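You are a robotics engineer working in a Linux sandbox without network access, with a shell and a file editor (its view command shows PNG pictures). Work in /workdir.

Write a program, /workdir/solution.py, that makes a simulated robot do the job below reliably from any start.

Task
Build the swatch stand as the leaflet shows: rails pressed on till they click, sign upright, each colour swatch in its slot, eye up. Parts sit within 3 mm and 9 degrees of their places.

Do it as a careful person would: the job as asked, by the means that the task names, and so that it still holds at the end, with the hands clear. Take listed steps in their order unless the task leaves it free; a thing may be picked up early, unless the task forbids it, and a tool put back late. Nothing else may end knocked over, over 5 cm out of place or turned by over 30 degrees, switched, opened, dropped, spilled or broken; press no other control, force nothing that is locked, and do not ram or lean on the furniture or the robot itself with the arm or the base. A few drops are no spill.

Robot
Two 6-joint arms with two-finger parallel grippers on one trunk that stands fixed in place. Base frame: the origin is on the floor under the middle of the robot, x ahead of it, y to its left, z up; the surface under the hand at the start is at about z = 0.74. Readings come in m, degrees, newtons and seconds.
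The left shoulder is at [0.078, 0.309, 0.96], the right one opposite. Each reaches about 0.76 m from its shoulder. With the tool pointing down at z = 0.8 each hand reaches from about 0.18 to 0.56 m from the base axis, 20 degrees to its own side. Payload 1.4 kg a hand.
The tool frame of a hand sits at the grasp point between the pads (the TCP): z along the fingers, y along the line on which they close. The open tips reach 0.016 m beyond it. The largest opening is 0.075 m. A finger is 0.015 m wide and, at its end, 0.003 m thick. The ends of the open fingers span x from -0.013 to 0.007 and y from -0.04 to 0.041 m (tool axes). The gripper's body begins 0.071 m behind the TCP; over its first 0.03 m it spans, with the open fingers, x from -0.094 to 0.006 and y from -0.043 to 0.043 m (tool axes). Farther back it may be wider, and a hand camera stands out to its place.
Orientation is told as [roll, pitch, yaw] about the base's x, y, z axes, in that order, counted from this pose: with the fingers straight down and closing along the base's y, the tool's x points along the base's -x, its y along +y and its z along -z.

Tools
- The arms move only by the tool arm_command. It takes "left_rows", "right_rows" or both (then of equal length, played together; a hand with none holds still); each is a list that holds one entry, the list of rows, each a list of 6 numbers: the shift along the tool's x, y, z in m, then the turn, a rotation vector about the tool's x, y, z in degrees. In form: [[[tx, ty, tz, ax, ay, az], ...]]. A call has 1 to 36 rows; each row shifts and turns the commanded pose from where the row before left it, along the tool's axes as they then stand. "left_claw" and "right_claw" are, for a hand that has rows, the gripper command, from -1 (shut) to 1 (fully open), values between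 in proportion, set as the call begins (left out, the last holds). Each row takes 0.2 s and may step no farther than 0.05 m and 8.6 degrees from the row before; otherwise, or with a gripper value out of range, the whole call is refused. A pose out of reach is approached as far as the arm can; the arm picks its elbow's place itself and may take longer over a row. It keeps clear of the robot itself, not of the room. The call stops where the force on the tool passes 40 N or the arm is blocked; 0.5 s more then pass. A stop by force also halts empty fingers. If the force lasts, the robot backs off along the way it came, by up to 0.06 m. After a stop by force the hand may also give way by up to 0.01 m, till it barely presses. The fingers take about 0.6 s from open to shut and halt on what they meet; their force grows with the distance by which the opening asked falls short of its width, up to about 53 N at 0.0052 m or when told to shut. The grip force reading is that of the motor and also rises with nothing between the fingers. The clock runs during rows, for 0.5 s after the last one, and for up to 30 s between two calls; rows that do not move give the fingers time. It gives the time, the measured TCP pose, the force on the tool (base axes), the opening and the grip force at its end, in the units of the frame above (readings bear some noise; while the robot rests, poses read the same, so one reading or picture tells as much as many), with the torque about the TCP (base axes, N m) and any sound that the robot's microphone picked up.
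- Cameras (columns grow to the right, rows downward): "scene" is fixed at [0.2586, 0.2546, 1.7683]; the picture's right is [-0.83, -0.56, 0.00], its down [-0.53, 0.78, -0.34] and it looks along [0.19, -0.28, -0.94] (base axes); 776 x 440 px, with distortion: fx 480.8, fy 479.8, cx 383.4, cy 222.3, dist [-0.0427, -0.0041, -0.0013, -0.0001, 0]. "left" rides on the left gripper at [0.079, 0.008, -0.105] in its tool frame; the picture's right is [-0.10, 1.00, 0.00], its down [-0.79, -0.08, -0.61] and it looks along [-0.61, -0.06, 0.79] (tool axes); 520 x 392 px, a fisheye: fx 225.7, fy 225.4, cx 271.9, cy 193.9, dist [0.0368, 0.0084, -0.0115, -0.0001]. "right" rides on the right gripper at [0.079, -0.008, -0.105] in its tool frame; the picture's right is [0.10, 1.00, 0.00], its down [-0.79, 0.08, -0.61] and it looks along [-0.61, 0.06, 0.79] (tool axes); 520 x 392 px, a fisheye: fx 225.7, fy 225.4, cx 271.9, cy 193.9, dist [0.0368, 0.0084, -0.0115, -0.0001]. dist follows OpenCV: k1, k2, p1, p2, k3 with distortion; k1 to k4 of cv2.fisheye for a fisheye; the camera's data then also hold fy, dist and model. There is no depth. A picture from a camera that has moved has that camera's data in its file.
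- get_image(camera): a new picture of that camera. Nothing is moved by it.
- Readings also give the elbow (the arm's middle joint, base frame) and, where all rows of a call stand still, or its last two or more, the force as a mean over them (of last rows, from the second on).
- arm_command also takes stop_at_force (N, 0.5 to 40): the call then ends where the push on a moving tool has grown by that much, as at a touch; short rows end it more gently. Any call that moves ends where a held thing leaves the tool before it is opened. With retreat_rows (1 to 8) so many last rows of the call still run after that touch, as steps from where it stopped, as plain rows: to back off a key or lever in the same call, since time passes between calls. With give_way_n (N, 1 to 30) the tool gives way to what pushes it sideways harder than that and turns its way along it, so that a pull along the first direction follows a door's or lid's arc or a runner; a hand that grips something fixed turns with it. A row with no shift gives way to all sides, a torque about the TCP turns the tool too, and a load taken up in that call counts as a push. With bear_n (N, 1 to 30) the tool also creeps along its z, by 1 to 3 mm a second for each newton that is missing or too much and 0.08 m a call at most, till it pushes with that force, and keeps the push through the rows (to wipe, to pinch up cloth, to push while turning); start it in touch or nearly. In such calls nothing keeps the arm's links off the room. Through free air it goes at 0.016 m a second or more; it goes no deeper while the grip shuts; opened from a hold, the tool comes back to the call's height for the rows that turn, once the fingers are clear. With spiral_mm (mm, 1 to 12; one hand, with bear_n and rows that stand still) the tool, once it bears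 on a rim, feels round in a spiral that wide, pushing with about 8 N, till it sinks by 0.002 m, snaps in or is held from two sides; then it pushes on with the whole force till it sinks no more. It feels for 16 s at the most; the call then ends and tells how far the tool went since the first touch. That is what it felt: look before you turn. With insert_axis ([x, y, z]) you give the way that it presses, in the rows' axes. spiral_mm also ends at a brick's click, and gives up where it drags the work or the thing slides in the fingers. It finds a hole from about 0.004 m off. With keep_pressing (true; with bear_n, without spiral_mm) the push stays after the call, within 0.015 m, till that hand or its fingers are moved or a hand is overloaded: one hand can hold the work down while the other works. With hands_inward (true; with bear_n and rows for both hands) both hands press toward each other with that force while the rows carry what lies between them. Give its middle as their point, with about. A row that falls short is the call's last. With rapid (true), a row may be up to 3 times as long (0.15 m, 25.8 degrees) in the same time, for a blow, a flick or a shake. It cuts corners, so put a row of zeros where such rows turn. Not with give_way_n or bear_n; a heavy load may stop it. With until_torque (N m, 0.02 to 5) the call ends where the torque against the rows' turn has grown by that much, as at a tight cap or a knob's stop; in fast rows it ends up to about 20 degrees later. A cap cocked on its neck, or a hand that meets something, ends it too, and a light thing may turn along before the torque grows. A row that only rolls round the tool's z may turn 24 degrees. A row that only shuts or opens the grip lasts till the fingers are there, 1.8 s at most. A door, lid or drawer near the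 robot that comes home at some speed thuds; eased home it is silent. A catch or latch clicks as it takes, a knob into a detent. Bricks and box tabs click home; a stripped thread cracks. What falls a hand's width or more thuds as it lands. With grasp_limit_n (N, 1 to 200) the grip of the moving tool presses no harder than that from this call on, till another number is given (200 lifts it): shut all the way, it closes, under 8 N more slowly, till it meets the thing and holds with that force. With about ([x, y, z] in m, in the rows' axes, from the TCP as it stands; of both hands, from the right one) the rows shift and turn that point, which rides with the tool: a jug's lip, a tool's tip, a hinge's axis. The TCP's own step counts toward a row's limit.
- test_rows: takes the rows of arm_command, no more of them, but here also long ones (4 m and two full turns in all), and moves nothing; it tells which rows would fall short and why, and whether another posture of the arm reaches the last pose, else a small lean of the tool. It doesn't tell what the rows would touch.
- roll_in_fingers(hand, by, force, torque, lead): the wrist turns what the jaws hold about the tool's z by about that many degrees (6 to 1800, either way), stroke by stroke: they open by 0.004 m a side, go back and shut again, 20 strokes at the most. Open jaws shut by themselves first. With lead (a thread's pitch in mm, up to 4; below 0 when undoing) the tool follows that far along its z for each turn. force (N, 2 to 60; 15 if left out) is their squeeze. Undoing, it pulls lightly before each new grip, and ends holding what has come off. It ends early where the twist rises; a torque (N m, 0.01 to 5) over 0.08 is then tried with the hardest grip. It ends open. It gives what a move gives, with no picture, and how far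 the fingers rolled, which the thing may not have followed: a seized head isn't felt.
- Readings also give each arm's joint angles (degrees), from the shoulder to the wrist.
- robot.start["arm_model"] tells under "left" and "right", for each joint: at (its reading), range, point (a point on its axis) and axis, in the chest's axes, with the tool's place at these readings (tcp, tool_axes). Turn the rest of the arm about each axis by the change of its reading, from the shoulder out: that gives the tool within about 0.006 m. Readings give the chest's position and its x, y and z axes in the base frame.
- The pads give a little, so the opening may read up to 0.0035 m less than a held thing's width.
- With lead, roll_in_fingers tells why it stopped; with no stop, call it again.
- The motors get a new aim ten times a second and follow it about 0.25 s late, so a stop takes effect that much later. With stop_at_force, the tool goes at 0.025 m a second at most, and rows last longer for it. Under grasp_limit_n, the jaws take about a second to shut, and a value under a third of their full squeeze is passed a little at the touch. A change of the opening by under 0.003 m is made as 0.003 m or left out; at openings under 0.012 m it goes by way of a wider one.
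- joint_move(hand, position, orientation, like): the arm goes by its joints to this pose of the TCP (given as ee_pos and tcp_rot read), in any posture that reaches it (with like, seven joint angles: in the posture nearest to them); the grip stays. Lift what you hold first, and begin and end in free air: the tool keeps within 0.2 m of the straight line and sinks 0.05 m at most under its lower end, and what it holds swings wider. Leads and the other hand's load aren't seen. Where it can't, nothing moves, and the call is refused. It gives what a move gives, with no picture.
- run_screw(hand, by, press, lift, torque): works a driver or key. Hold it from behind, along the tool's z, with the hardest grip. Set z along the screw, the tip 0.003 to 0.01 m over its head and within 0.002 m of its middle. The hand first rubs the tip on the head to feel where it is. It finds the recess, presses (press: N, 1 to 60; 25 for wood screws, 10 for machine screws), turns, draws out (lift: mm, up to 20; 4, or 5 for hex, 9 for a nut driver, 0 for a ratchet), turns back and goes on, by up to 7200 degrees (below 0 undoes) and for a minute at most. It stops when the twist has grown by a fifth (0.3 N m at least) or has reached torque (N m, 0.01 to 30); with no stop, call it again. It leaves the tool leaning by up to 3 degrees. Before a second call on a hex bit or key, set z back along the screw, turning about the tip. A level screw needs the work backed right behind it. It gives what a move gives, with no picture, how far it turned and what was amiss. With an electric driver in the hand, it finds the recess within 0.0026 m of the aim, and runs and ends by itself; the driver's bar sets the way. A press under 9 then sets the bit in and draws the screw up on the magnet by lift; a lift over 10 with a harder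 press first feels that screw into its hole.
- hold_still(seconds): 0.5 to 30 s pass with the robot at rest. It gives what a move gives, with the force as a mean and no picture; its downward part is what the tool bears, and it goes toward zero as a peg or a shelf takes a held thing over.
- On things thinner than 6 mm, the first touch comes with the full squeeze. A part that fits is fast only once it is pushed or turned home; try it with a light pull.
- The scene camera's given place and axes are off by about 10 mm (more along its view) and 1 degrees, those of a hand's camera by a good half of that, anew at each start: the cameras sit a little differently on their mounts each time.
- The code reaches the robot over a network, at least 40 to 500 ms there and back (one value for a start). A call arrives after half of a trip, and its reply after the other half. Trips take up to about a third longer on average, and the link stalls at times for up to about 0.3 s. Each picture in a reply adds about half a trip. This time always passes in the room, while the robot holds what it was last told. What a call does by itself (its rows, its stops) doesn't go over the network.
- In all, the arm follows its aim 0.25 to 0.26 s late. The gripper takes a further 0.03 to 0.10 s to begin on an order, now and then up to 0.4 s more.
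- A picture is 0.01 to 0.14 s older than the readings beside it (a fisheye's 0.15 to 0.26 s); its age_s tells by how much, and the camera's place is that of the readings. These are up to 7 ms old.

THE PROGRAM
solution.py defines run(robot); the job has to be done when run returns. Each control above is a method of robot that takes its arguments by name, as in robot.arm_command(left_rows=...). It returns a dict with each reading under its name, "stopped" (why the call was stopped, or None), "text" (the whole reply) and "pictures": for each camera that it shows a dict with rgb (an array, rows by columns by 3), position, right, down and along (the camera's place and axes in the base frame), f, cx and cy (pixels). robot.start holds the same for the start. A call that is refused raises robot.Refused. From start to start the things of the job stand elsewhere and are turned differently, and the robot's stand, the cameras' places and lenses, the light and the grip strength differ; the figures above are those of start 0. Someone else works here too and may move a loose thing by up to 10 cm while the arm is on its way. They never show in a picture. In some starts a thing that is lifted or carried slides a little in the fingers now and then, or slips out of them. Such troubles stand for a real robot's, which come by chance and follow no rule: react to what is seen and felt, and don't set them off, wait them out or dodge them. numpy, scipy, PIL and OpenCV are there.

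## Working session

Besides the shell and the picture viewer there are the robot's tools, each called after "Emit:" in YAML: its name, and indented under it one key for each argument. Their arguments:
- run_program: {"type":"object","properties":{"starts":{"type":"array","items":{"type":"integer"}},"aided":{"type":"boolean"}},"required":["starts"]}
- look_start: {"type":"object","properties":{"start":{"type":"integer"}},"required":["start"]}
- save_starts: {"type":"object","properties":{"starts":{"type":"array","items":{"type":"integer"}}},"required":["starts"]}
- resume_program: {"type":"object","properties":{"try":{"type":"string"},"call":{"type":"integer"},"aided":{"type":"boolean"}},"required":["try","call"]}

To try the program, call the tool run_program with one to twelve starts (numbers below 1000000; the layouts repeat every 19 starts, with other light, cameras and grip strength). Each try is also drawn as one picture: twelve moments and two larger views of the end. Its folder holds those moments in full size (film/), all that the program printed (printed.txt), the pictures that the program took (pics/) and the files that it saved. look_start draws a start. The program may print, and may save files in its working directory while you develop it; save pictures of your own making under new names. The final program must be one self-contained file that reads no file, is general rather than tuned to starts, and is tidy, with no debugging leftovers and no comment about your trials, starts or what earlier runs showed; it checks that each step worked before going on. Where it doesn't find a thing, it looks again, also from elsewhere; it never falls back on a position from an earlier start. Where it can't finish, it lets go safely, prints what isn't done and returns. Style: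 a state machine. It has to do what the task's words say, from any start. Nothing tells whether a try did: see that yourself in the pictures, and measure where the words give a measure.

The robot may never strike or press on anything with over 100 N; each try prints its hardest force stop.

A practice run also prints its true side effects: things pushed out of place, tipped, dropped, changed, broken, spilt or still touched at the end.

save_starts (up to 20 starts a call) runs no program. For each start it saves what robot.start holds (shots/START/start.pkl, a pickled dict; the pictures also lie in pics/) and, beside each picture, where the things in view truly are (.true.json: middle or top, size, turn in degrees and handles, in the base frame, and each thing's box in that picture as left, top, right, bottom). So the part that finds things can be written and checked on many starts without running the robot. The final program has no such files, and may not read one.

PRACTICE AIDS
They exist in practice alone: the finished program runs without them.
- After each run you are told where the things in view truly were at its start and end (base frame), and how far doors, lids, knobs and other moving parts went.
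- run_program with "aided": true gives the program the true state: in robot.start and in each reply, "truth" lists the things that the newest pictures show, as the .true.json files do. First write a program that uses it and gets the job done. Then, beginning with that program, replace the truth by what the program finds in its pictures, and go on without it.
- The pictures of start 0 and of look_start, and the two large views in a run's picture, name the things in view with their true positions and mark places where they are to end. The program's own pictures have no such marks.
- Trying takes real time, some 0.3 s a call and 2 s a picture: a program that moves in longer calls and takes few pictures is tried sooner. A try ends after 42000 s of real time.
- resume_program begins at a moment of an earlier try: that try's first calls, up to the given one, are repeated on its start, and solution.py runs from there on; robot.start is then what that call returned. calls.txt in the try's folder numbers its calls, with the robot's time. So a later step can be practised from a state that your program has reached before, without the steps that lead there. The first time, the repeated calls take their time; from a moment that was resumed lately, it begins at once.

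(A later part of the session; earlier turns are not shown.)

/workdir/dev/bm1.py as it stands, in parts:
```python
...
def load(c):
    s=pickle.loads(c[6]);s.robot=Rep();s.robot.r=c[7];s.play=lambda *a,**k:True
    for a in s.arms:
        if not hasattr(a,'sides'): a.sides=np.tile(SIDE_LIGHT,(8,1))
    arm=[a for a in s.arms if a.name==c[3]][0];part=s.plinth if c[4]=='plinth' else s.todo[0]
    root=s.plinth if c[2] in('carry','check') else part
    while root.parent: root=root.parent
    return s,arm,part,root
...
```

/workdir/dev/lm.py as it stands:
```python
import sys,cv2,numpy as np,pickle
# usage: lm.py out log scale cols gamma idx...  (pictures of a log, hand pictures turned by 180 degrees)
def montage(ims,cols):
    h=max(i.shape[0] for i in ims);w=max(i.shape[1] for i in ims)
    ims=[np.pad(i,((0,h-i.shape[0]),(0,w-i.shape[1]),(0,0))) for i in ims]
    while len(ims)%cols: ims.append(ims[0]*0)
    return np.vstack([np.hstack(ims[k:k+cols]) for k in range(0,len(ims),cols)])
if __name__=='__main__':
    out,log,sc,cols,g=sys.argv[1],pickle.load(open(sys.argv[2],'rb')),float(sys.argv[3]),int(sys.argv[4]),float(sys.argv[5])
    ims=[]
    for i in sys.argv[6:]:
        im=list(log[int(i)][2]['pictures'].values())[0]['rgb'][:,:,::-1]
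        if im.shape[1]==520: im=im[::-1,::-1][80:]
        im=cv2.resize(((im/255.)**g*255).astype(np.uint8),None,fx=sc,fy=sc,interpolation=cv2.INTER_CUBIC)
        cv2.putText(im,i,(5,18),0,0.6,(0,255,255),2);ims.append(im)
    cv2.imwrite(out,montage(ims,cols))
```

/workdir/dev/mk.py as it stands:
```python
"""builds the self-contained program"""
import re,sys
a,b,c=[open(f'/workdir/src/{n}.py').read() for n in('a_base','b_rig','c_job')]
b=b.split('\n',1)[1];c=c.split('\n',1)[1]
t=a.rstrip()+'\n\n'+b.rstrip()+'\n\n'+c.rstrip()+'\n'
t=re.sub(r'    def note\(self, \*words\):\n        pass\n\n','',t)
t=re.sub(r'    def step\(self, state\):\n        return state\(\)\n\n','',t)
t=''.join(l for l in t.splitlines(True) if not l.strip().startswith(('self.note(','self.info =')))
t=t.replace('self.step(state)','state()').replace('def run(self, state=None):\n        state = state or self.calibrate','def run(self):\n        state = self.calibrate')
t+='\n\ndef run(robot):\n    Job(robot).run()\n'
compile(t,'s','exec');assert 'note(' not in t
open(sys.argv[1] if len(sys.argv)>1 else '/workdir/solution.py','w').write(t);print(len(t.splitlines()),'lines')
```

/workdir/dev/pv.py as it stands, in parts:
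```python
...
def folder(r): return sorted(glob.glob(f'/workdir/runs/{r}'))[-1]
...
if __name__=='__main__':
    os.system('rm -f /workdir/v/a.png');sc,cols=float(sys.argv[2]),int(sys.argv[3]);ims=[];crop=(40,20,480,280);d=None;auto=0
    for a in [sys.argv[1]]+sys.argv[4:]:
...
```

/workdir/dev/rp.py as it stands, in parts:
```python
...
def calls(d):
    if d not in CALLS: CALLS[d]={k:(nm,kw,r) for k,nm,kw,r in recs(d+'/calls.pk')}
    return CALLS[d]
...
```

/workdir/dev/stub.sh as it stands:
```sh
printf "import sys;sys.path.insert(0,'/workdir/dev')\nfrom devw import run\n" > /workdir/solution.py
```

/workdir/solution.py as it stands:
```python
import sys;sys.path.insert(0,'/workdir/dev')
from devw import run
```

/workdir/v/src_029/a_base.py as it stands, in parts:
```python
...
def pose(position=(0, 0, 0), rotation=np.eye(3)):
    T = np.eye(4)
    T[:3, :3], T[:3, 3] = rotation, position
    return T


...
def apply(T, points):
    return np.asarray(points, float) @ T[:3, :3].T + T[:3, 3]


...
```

```bash
cd /workdir; python3 dev/sm.py 029
```

```text
** 029_start220
 draw-p ; 43 lowR l in8.4 f2.5 <snap> ; 73 middR r !82 hand_over: the middle rail slipped out of the fingers! loc middle rail 0.89....... ; 300 teal l in7.7 f0.3 |0.87 z-0.8 r-3.2 ; 330 blue l in7.6 f0.7 |0.9 z-0.6 r-2.9 ; 359 purp l in6.7 f-0.2 |0.88 z-0.2 r-3.7 ; 387 red r in7.7 f0.8 |0.87 z-0.3 r-2. ; 416 oran l in8.6 f0.6 |0.87 z-0.3 r-1.8. ; 473 pink r in8.2 f0.8 |0.75 z-0.2 r-1.4 draw-t ; 517 sign r |0.92 z-1.1 r-1.1 draw-t,,,,,,,,,,,,,
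end 594 t 1423.3 cpu 119.35 plinth [350.5   5.  740.6] -178.91
** 029_start221
 draw-p draw-p ; 58 lowR l in9.1 f3.9 <snap>. ; 132 highR l !146 carry: the high rail slipped out of the fingers! loc high rail 0.75 ; 162 highR l <snap>. ; 205 grey l in10.5 f10.7 f8.5 f1.3 |0.77 z0.4 r0.4 ; 236 brow r in7.5 f0.5 |0.87 z-0.9 r-1..... ; 372 purp l in10.3 f10.7 f5.6 f1.2 |0.88 z0.1 r-0.7. ; 429 oran l in7.4 f0.5 |0.88 z-0.1 r-1.3 ; 459 yell l in7.5 f0.5 |0.86 z-0.3 r-1.6. draw-t ; 527 sign r |0.92 z-0.1 r-3.2 draw-t,,,,,,,,,,,,,
end 599 t 1540.4 cpu 119.55 plinth [349.9 -16.8 740.9] 177.64
** 029_start222
 draw-p draw-p... ; 134 whit r in7.8 f0.4 |0.88 z-0.1 r-1.9 ; 163 grey l in8.4 f0.2 |0.62 z-1. r-0.3...... ; 349 red r in4.5 f0.2 |0.88 z-0.9 r-3.7 ; 378 oran l in6.7 f0.7 |0.87 z-0.4 r-2.6 ; 404 yell l in7.6 f2.4 |0.87 z-0.3 r-5.2. draw-t ; 474 sign r |0.94 z-0.5 r-0.5 draw-t,,,,,,,,,,,,,
end 547 t 1318.0 cpu 113.15 plinth [339.5  57.  740.9] -178.42
** 029_start223
 draw-p draw-p..... ; 196 brow r in5.1 f-0.2 |0.87 z-0.7 r0.8.... ; 336 purp l in7.6 f0.4 |0.88 z-0.7 r-2.2 ; 364 red r in6.7 f-0.3 |0.88 z-1. r-2.6... draw-t ; 487 sign r |0.93 z-1.1 r-0.9 draw-t,,,,,,,,,,,,,
end 563 t 1395.5 cpu 99.44 plinth [351.8 -25.5 740.7] 177.91
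** 029_start224
 draw-p ; 44 lowR l !44 pick: the low rail slipped out of the fingers! loc low rail 0.85 ; 62 lowR l in5.5 <snap>.. ; 144 whit r in10.2 f0.8 |0.85 z-0.1 r-2... ; 224 blac r in8. f1.3 |0.88 z-1.3 r0.9 ; 250 gree r in7.7 f0.4 |0.86 z-1. r-1.5... ; 357 red r in8.1 f0.8 |0.87 z-1.1 r-1.1 ; 385 oran l in4.7 f0.1 |0.89 z-0.1 r-1.9 ; 414 yell l in7.3 f1.2 |0.87 z0. r-2.2 ; 445 pink r in8.6 f1.6 |0.74 z0.2 r-1.3 draw-t ; 487 sign r |0.93 z-0.5 r2.7 draw-t,,,,,,,,,,,,,
end 581 t 1469.7 cpu 121.03 plinth [343.9  11.1 741.4] 177.76
** 029_start225
 draw-p draw-p ; 58 lowR l !77 insert: the low rail cannot be brought over its seat! in9.1 f3.6 <snap>... ; 185 grey l in7.5 f-0.5 |0.68 z-0.2 r4.4 ; 213 brow r in9. f1.8 |0.87 z-0.6 r1.4....... ; 432 yell l in7.2 f0.5 |0.84 z-0.9 r-2.6 ; 459 pink r in10.1 f3.2 |0.75 z-0.1 r-2.7 draw-t ; 504 sign r |0.92 z-0.6 r-2.9 draw-t,,,,,,,,,,,,,
end 583 t 1344.9 cpu 111.27 plinth [361.   10.2 742.1] -178.02
** 029_start226
 draw-p draw-p....... ; 269 gree r in6.8 f-0.4 |0.83 z-1.4 r-1.5... ; 386 red r in7.6 f0.1 |0.81 z-0.1 r-0.9... draw-t ; 513 sign r |0.87 z0.2 r0.5 draw-t,,,,,,,,,,,,,
end 594 t 1376.5 cpu 134.19 plinth [362.2   0.2 740.9] -177.55
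** 029_start227
 !24 find_plinth: the plinth has moved! draw-p ; 46 lowR l !46 pick: the low rail has moved! ; 59 lowR l !59 pick: the low rail has moved! ; 65 lowR l in8.8 f1.2 <snap>. ; 136 highR l in8.8 f2.8 <snap>. ; 192 grey l in8.5 f1. |0.65 z0.5 r0.7.. ; 276 gree r in7.3 f-0.3 |0.86 z-0.9 r-1.1 ; 305 teal l in9.4 f1.2 |0.86 z-0.9 r-2.4. ; 363 purp l in8.4 f1.1 |0.89 z0.2 r-4.5. ; 420 oran l in8.5 f0.5 |0.86 z-0.4 r-1.3 ; 449 yell l in9.5 f1.3 |0.84 z-0.4 r-1.7. draw-t ; 518 sign r |0.92 z-0.5 r-3.6 draw-t,,,,,,,,,,,,,
end 591 t 1471.3 cpu 134.32 plinth [358.9 -23.8 740.9] 178.2
** 029_start228
 draw-p.. ; 93 highR l in8.7 f1.8 <snap>.. ; 177 brow r in7.6 f0.3 |0.85 z-0.6 r0.4 ; 203 blac r in7.7 f0.4 |0.85 z-1.1 r-0.8 ; 233 gree r in7.6 f-0.1 |0.88 z-1.1 r-2.3... ; 342 red r in7.2 f-0.6 |0.89 z-1. r-2.6... draw-t ; 470 sign r |0.91 z-1. r-0.8 draw-t,,,,,,,,,,,,,
end 545 t 1240.3 cpu 112.25 plinth [359.5 -10.9 740.8] 178.4
** 029_start229
 draw-p ; 42 lowR l in9.7 f4.1 <snap> ; 69 middR r in9.6 f3. <snap>.. ; 175 grey l in10.6 f1.7 |0.71 z0.9 r1.6........ ; 419 yell l in8. f1.2 |0.88 z-0.5 r-1.9. draw-t ; 487 sign r |0.88 z-0.8 r-0.6 draw-t,,, i.5/-1.8,,,,,,,,,
end 558 t 1288.5 cpu 111.5 plinth [354.    5.  741.3] -176.62
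** 029_start230
 draw-p... ; 121 whit r in6.8 f-1.1 |0.89 z-0.2 r-1. ; 150 grey l in7.6 f0.4 |0.75 z-0.8 r-3.3.. ; 234 gree r in7.5 f-0.1 |0.9 z-1.2 r-3.1 ; 262 teal l in7.9 f0.4 |0.9 z-2.2 r-0.2. ; 316 purp l in7.2 f1. |0.89 z-0.2 r-1.3 ; 343 red r in7.2 f-0.8 |0.89 z-0.9 r-4.3. ; 397 yell l !397 pick: the tray has moved!. ; 433 pink r in7.4 f-0.1 |0.82 z-0.1 r-0.4 draw-t ; 475 sign r |0.82 z0.2 r-3.3 draw-t,,,,,,,,,,,,,
end 548 t 1313.6 cpu 141.13 plinth [362.7   4.9 740.5] -178.29
** 029_start231
 draw-p draw-p ; 58 lowR l ; 69 lowR l in9.4 f9.3 f5.4 <snap>.. ; 151 whit r in7. f-0.1 |0.87 z0.1 r-0.3 ; 180 grey l in9.3 f1.1 |0.8 z0.6 r0.6.. ; 260 gree r in7. f-0.2 |0.88 z-1.5 r-3.2.. ; 345 purp l !362 insert: the purple swatch cannot be brought over its seat! in1.2 |0.87 z-0.2 r-0.9.... draw-t ; 507 sign r |0.91 z-0.6 r-0.5 draw-t,,,,,,,,,,,,,
end 582 t 1411.8 cpu 148.76 plinth [344.   11.1 741.5] 179.2
```

```bash
cd /workdir; ls runs/029_start220/film | tail -4; python3 -c "
import cv2;print(cv2.imread('runs/029_start220/film.png').shape)"; cat > dev/ends.py <<'EOF'
"""ends.py run : the last inspection picture of each start"""
from pv import *
ims=[]
for d in sorted(glob.glob(f'/workdir/runs/{sys.argv[1]}_*')):
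    f=sorted(glob.glob(d+'/pics/*left*.png'))[-7];im=cv2.imread(f)[::-1,::-1][110:350,110:400]
    im=cv2.resize(im,None,fx=1.25,fy=1.25,interpolation=cv2.INTER_CUBIC);cv2.putText(im,d.split('start')[1],(5,16),0,.6,(0,255,255),2);ims.append(im)
cv2.imwrite('/workdir/v/a.png',montage(ims,4))
EOF
ls runs/029_start220/pics | tail -5; ls runs/029_start220/pics | wc -l; python3 dev/ends.py 029
```

```text
08_866s.png
09_1067s.png
10_1249s.png
11_1423s.png
(1000, 1280, 3)
647_left.png
649_left.json
649_left.png
651_left.json
651_left.png
400
```

View /workdir/runs/029_start221/film.png

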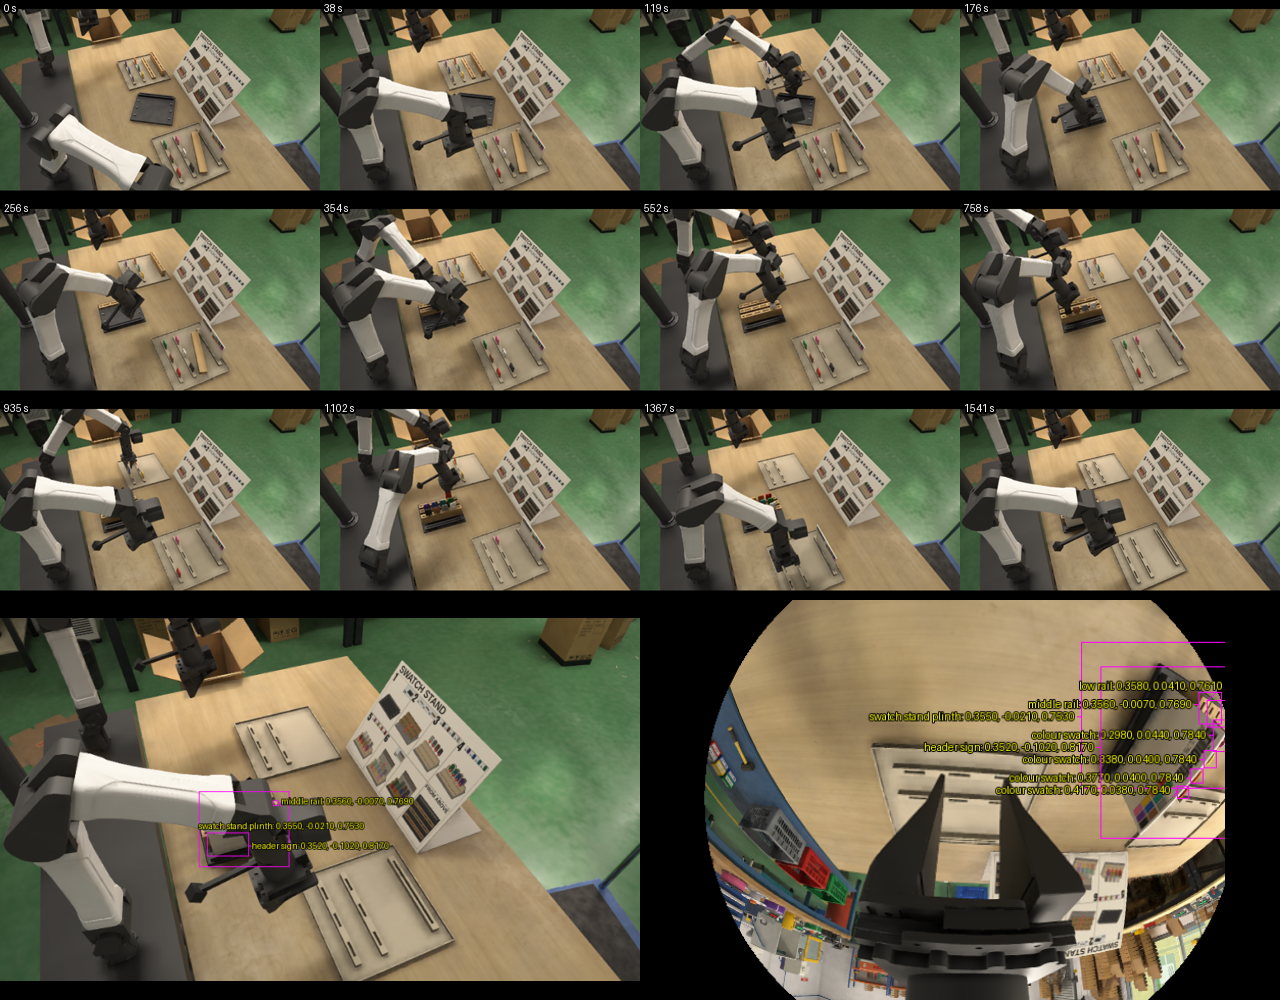

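View /workdir/v/a.png

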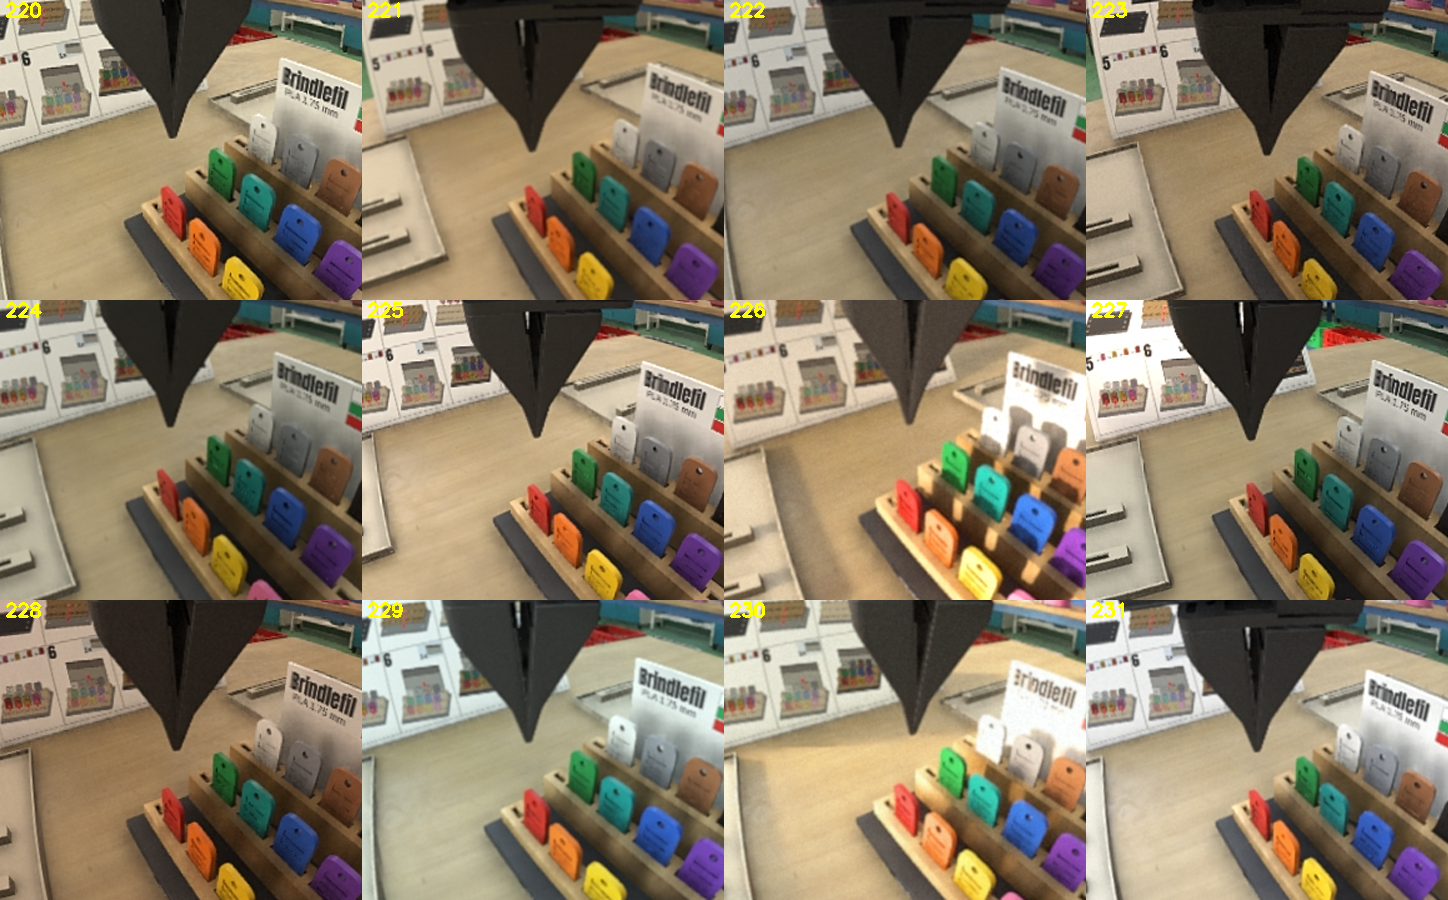

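```bash
cd /workdir; python3 dev/mk.py; for s in 220:82 221:146 224:44; do d=runs/029_start${s%:*}; echo "** $d"; grep -B9 -A1 "slipped" $d/say.txt | cut -c1-230; done
```

```text
1951 lines
** runs/029_start220
   see 79 tray+ 0.81 OK 561 d [ 0.4 -0.4  0.5] [-0.  -0.1 -0. ]
   see 79 middle rail 0.27 OK 107 d [-0.2  0.2 -0.2] [ 0.1 -0.   0. ]
   see 79 middle rail 0.26 OK 106 d [-0.2 -0.2 -0.2] [ 0.1 -0.1  0. ]
   see 79 middle rail 0.26 OK 109 d [-0.2 -0.3 -0.4] [ 0.2  0.1 -0. ]
   80 r play  [ 524.1 -210.7  761.3] F [-2.0, -0.7, 1.9] op 31.8  
   81 r to [ 524.1 -210.7  779.3] err [-0.7 -0.7 -6.2] [-0.1  0.6 -0.2] F [ 1.  0. -2.] op 31.8
   82 r to [ 524.1 -210.7  826.3] err [-0.7 -1.2 -4.8] [-0.2  0.2  0.2] F [ 1.  0. -1.] op 31.8
== 82 next_part t 228.2 cpu 42.62
== 82 hand_over t 228.2 cpu 42.62
  # TROUBLE the middle rail slipped out of the fingers
== 83 back_off t 230.1 cpu 42.73
** runs/029_start221
== 146 carry t 399.0 cpu 49.03
   148 l to [346.7 -50.  859.4] err [0.  1.2 1.5] [-0.2  0.1 -0.1] F [ 0.  1. -0.] op 21.5
   149 r to [ 373.3 -238.2  862.3] err [-1.2 -0.1 -2. ] [0.1 0.4 0.1] F [ 0.  0. -0.] op 0.0
   see 150 plinth+ 0.85 OK 409 d [ 0.6 -0.7 -0.5] [-0.1  0.1 -0.2]
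   see 150 high rail 0.56 OK 130 d [ 0.5  2.5 -0.5] [ 0.8  0.5 -0. ]
   see 150 high rail 0.56 OK 128 d [ 0.4  2.4 -0.4] [1.  0.5 0. ]
   see 150 high rail 0.57 OK 125 d [ 0.   2.2 -0.1] [ 1.7  0.5 -0.1]
   see 151 plinth+ 0.85 OK 976 d [0.7 1.1 1.2] [ 0.1 -0.1  0.1]
   see 151 high rail 0.83 OK 211 d [-1.1  0.1  0.9] [-0.4  0.2  0.1]
  # TROUBLE the high rail slipped out of the fingers
== 152 back_off t 418.5 cpu 50.04
** runs/029_start224
   47 l to [549.4 307.4 786.5] err [-1.6 -0.6 -0.2] [ 0.1  0.3 -0. ] F [-0. -1.  2.] op 31.8
   see 48 tray+ 0.9 OK 611 d [-1.   1.3 -0.8] [0.1 0.2 0. ]
   see 48 low rail 0.75 OK 296 d [0.  0.1 0. ] [0. 0. 0.]
   49 l to [549.  307.8 761.5] err [-0.9 -0.1 -1.4] [ 0.1  0.4 -0. ] F [-0. -1.  1.] op 31.8
   see 50 tray+ 0.91 OK 450 d [-0.2  0.  -0.7] [ 0.   0.1 -0. ]
   see 50 low rail 0.71 OK 277 d [ 0.   0.1 -0.2] [0. 0. 0.]
   see 50 low rail 0.71 OK 277 d [ 0.   0.1 -0.2] [0.1 0.1 0.1]
   51 l play  [548.7 308.9 760.2] F [1.5, -0.1, 2.6] op 21.0  
   52 l to [548.7 308.9 778.2] err [-0.9  0.6 -2.8] [ 0.1  0.1 -0.1] F [-0.  0. -1.] op 21.0
  # TROUBLE the low rail slipped out of the fingers
== 53 back_off t 173.0 cpu 35.38
```

Emit:
run_program:
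  starts: [232,233]

```text
start 232: the program ran to its end; ended at 1489 s after 570 calls; force stops 0; side effects: none; picture: runs/030_start232/film.png
truly, at the start (base frame, m): swatch stand plinth middle [0.569, 0.092, 0.753], turned 69.0 degrees; colour swatch middle [0.485, -0.275, 0.769], turned -90.0 degrees; colour swatch middle [0.562, 0.453, 0.769], turned -90.0 degrees; colour swatch middle [0.563, 0.313, 0.769], turned -90.0 degrees; colour swatch middle [0.545, -0.135, 0.769], turned -90.0 degrees; colour swatch middle [0.485, -0.135, 0.769], turned -90.0 degrees; colour swatch middle [0.563, 0.383, 0.769], turned -90.0 degrees; colour swatch middle [0.503, 0.382, 0.769], turned -90.0 degrees; colour swatch middle [0.502, 0.452, 0.769], turned -90.0 degrees; colour swatch middle [0.545, -0.205, 0.769], turned -90.0 degrees; colour swatch middle [0.503, 0.312, 0.769], turned -90.0 degrees; colour swatch middle [0.485, -0.205, 0.769], turned -90.0 degrees; colour swatch middle [0.545, -0.275, 0.769], turned -90.0 degrees; header sign middle [0.67, -0.205, 0.808], turned -90.0 degrees; low rail middle [0.623, 0.383, 0.752], turned -90.0 degrees; middle rail middle [0.615, -0.215, 0.755], turned 77.0 degrees
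truly, at the end (base frame, m): swatch stand plinth middle [0.332, 0.04, 0.753], turned -179.0 degrees; colour swatch middle [0.391, 0.102, 0.784], turned -179.0 degrees; colour swatch middle [0.351, 0.102, 0.784], turned -179.0 degrees; colour swatch middle [0.312, 0.101, 0.784], turned -180.0 degrees; colour swatch middle [0.272, 0.102, 0.784], turned -180.0 degrees; colour swatch middle [0.392, 0.055, 0.8], turned -179.0 degrees; colour swatch middle [0.352, 0.054, 0.8], turned -178.0 degrees; colour swatch middle [0.312, 0.053, 0.8], turned -179.0 degrees; colour swatch middle [0.272, 0.053, 0.8], turned -180.0 degrees; colour swatch middle [0.393, 0.006, 0.816], turned -179.0 degrees; colour swatch middle [0.352, 0.006, 0.816], turned -178.0 degrees; colour swatch middle [0.312, 0.005, 0.816], turned -180.0 degrees; colour swatch middle [0.273, 0.005, 0.816], turned -180.0 degrees; header sign middle [0.334, -0.041, 0.817], turned -179.0 degrees; low rail middle [0.332, 0.102, 0.761], turned -179.0 degrees; middle rail middle [0.332, 0.054, 0.769], turned -179.0 degrees

start 233: the program ran to its end; ended at 1467 s after 620 calls; force stops 0; side effects: none; picture: runs/030_start233/film.png
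truly, at the start (base frame, m): swatch stand plinth middle [0.537, 0.028, 0.753], turned 101.0 degrees; colour swatch middle [0.435, -0.325, 0.769], turned -90.0 degrees; colour swatch middle [0.502, 0.432, 0.769], turned -89.0 degrees; colour swatch middle [0.504, 0.292, 0.769], turned -89.0 degrees; colour swatch middle [0.495, -0.185, 0.769], turned -90.0 degrees; colour swatch middle [0.435, -0.185, 0.769], turned -90.0 degrees; colour swatch middle [0.503, 0.362, 0.769], turned -89.0 degrees; colour swatch middle [0.443, 0.361, 0.769], turned -89.0 degrees; colour swatch middle [0.442, 0.431, 0.769], turned -89.0 degrees; colour swatch middle [0.495, -0.255, 0.769], turned -90.0 degrees; colour swatch middle [0.444, 0.291, 0.769], turned -89.0 degrees; colour swatch middle [0.435, -0.255, 0.769], turned -90.0 degrees; colour swatch middle [0.495, -0.325, 0.769], turned -90.0 degrees; header sign middle [0.62, -0.255, 0.808], turned -90.0 degrees; low rail middle [0.563, 0.363, 0.752], turned -89.0 degrees; middle rail middle [0.555, -0.255, 0.76], turned -90.0 degrees
truly, at the end (base frame, m): swatch stand plinth middle [0.349, 0.024, 0.753], turned -179.0 degrees; colour swatch middle [0.408, 0.086, 0.784], turned 1.0 degrees; colour swatch middle [0.369, 0.086, 0.784], turned -179.0 degrees; colour swatch middle [0.328, 0.086, 0.784], turned 0.0 degrees; colour swatch middle [0.289, 0.084, 0.784], turned -179.0 degrees; colour swatch middle [0.409, 0.038, 0.8], turned -180.0 degrees; colour swatch middle [0.368, 0.038, 0.8], turned -179.0 degrees; colour swatch middle [0.328, 0.037, 0.8], turned -180.0 degrees; colour swatch middle [0.289, 0.037, 0.8], turned -180.0 degrees; colour swatch middle [0.409, -0.009, 0.816], turned -179.0 degrees; colour swatch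 middle [0.369, -0.01, 0.816], turned 2.0 degrees; colour swatch middle [0.33, -0.011, 0.816], turned -179.0 degrees; colour swatch middle [0.289, -0.012, 0.816], turned 1.0 degrees; header sign middle [0.351, -0.058, 0.817], turned -179.0 degrees; low rail middle [0.348, 0.086, 0.761], turned -179.0 degrees; middle rail middle [0.349, 0.038, 0.769], turned -179.0 degrees
```

```bash
cd /workdir; cp solution.py v/solution_030.py; sh dev/stub.sh; cat runs/030_*/printed.txt | tail -3; cd dev; python3 - <<'EOF'
from rp import *
for run,n in(('029_start220',83),('029_start221',152),('029_start224',53)):
    C=calls(folder(run));nm,kw,r=C[n]
    print(run,{k:(len(v[0]) if 'rows' in k else v) for k,v in kw.items()},r['stopped'],r['time_s'],C[n-1][2].get('time_s'),r['left_opening'],r['right_opening'],[l for l in r['text'].split('\n') if not l.startswith(('left_','right_','chest','time'))])
EOF
cd ..; grep -E "located|grasp .*rail" runs/029_start22[014]/say.txt | cut -c1-150
```

```text
029_start220 {'right_rows': 36} stopped in row 5 (right hand): the held thing left the tool; the commanded pose is now the measured one 230.1 228.2 0.036 0.0 ["right joints allow a turn about the tool's z of: [200.0, -40.0]", 'stopped in row 5 (right hand): the held thing left the tool; the commanded pose is now the measured one']
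029_start221 {'left_rows': 9} stopped in row 4 (left hand): the held thing left the tool; the commanded pose is now the measured one 418.5 None 0.0 0.0 ["left joints allow a turn about the tool's z of: [170.0, -60.0]", 'stopped in row 4 (left hand): the held thing left the tool; the commanded pose is now the measured one']
029_start224 {'left_rows': 7} stopped in row 6 (left hand): the held thing left the tool; the commanded pose is now the measured one 173.0 170.9 0.0 0.0749 ["left joints allow a turn about the tool's z of: [20.0, -50.0]", 'stopped in row 6 (left hand): the held thing left the tool; the commanded pose is now the measured one']
runs/029_start220/say.txt:  # grasp low rail 1.19 left 32.0 [  0.   13.  180.   20.    0.    2.2]
runs/029_start220/say.txt:  # grasp middle rail 3.01 right 42.0 [-70.   19.  180.   20.    0.    2.1]
runs/029_start220/say.txt:  # located middle rail 0.89 [ 504.7 -261.3  755. ] 84.96 [ 1.  -0.1  0. ]
runs/029_start220/say.txt:  # grasp middle rail 1.62 right 42.0 [55. 19.  0. 20.  0.  2.]
runs/029_start220/say.txt:  # grasp high rail 4.68 left 46.0 [  0.   22.  180.   20.   -6.    9.6]
runs/029_start221/say.txt:  # grasp low rail 7.86 left 32.0 [ 0. 11.  0. 20.  3.  2.]
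runs/029_start221/say.txt:  # grasp middle rail 8.6 right 42.0 [55.  15.8  0.   5.   3.   2.9]
runs/029_start221/say.txt:  # grasp high rail 11.04 left 46.0 [ 0.  22.   0.  20.  18.   4.7]
runs/029_start221/say.txt:  # located high rail 0.75 [348.5 -50.9 755.5] 177.59 [ 0. -0.  1.]
runs/029_start221/say.txt:  # grasp high rail 0.0 left 38.0 [  0.  22. 180.  20.   0.   8.]
runs/029_start224/say.txt:  # grasp low rail 1.18 left 32.0 [ 0.  13.   0.  20.   0.   2.5]
runs/029_start224/say.txt:  # located low rail 0.85 [548.  305.3 744.6] 89.73 [-0.  0.  1.]
runs/029_start224/say.txt:  # grasp low rail 1.24 left 32.0 [  0.   13.  180.   20.    0.    2.5]
runs/029_start224/say.txt:  # grasp middle rail 0.31 right 38.0 [ 0. 22.  0. 20.  0.  8.]
runs/029_start224/say.txt:  # grasp high rail 5.02 left 46.0 [  0.   22.  180.   20.   -6.    9.6]
```

```bash
cd /workdir/dev; cat > sl0.py <<'EOF'
from rp import *
for d in sorted(glob.glob('/workdir/runs/'+sys.argv[1])):
    fs=sorted(glob.glob(d+'/ck_*'),key=os.path.getmtime);out=[]
    for a,b in zip(fs,fs[1:]):
        if a.endswith('carry.pk') and b.endswith(('insert.pk','lead_in.pk')):
            A,B=[pickle.load(open(f,'rb'))[0].todo[0] for f in(a,b)];M=A.mean if A.mean[0,0]*B.mean[0,0]>0 else A.mean@pose(rotation=rz(180))
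            D=B.mean@inv(M);sh=apply(D,TIPS)-TIPS;r=Rotation.from_matrix(D[:3,:3]).as_rotvec(degrees=True)[1]
            out.append(f"{A.name[0].upper() if A.kind!='swatch' else ''}{np.hypot(sh[0],sh[2]):.0f}"+(f"/{r:.0f}" if abs(r)>1.5 else ''))
    print(d[-12:-9],d[-3:],' '.join(out))
EOF
OMP_NUM_THREADS=1 python3 sl0.py '02[39]_*'
```

```text
023 201 
023 203 L0 M1 H2 1 0 0 0 1 1 1 1 0 1 1 1 S1
023 204 L0 M0 H2 1 1 0 1 0 0 1 0 1 0 0 2 S2
023 205 L1 M0 H1 1 0 0 1 1 1 1 0 0 0 1 S2
023 206 L8 M1 M0 M1 H4/-4 1 1 1 1 1 3 1 1 1 0 1 1 S2 S0
023 207 L1 M0 H1 1 1 0 0 0 1 1 1 0 1 0 1 S2
023 208 L1 M0 H1 1 1 0 0 1 1 1 1 2 3 1 0 S1
023 209 L0 M0 H2 2 0 0 1 0 1 1 1 1 1 1 S1 S1/-4
023 210 L1 M0
023 211 L0 M1 H1 H0 1 0 0 0 0 0 1 0 0 0 1 0 0 0 0 0 0
023 212 L5 M0 H1 1 3 0 0 1 1 1 1 0 1 1 0 S3
023 213 L2 M0 H3 1 1 0 1 1 2 1 1 1 2 1 1 S1 S0/-2 S0/-2
029 220 L0 M0 H1 1 1 1 1 0 1 0 0 0 1 1 1 S0
029 221 L2 M0 1 1 0 0 1 1 0 0 1 1 0 1 S7
029 222 L1 M1 H2 0 1 0 1 0 1 1 1 0 1 1 0 S2
029 223 L0 M1 H2 0 1 0 0 0 2 1 0 1 1 0 1 S3
029 224 L1 M2 H14 0 1 0 0 0 1 2 0 0 0 1 3 S1
029 225 L2 L0 M3 H0 1 1 1 1 1 1 0 1 1 1 1 2 S9/-2
029 226 L1 M0 H3 1 1 0 0 0 1 0 1 1 1 5 1 S2
029 227 L0 M0 H3 2 2 0 1 0 1 1 2 1 1 1 1 S2
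029 228 L0 M0 H1 1 1 1 0 0 1 1 1 1 1 1 1 S1
029 229 L2 M0 H0 1 0 1 0 1 1 1 1 1 1 0 1 S1
029 230 L1 M6 H4 1 1 0 1 0 0 1 0 1 1 16 1 S1
029 231 L1 M4 H1 0 0 0 0 0 1 1 2 1 0 1 0 2 S1
```

```bash
cd /workdir; ls; ls dev src v | head -120; wc -l src/*.py; cat solution.py | head -30
```

```text
dev
k0.py
mont.py
pics
runs
shots
solution.py
src
start0
v
dev:
__pycache__
ar0.py
b1.py
b2.py
b3.py
bm0.py
bm1.py
bm2.py
bm3.py
cal0.py
cal15.pkl
cl0.py
cn0.py
cn1.py
cn2.py
cn3.py
cn4.py
devw.py
ed.py
ends.py
fake.py
fing.pkl
g1.py
g2.py
g3.py
g4.py
g5.py
g6.py
g7.py
g8.py
g9.py
h0.py
k1.py
k2.py
kin.py
kt0.py
lk0.py
lk1.py
lm.py
marks.pk
mk.py
o1.py
o2.py
o3.py
os0.py
os1.py
pv.py
pv.tmp
q1.py
q2.py
q3.py
q4.py
q5.py
ri0.py
rp.py
s1.py
s2.py
s3.py
say.txt
sl0.py
sm.py
stub.sh
su0.py
su1.py
t1.py
t2.py
t3.py
t4.py
t5.py
t6.py
t7.py
t8.py
t9.py
vis0.py
vis1.py
w1.py
w2.py
z.py

src:
__pycache__
a_base.py
b_rig.py
c_job.py

v:
a.png
b.png
bm.pk
bmA.pk
bmB.pk
g0.png
g1.png
g2.png
g3.png
g4.png
solution_030.py
src_019
src_020
src_021
src_023
src_029
  924 src/a_base.py
  299 src/b_rig.py
  748 src/c_job.py
 1971 total
import sys;sys.path.insert(0,'/workdir/dev')
from devw import run
```

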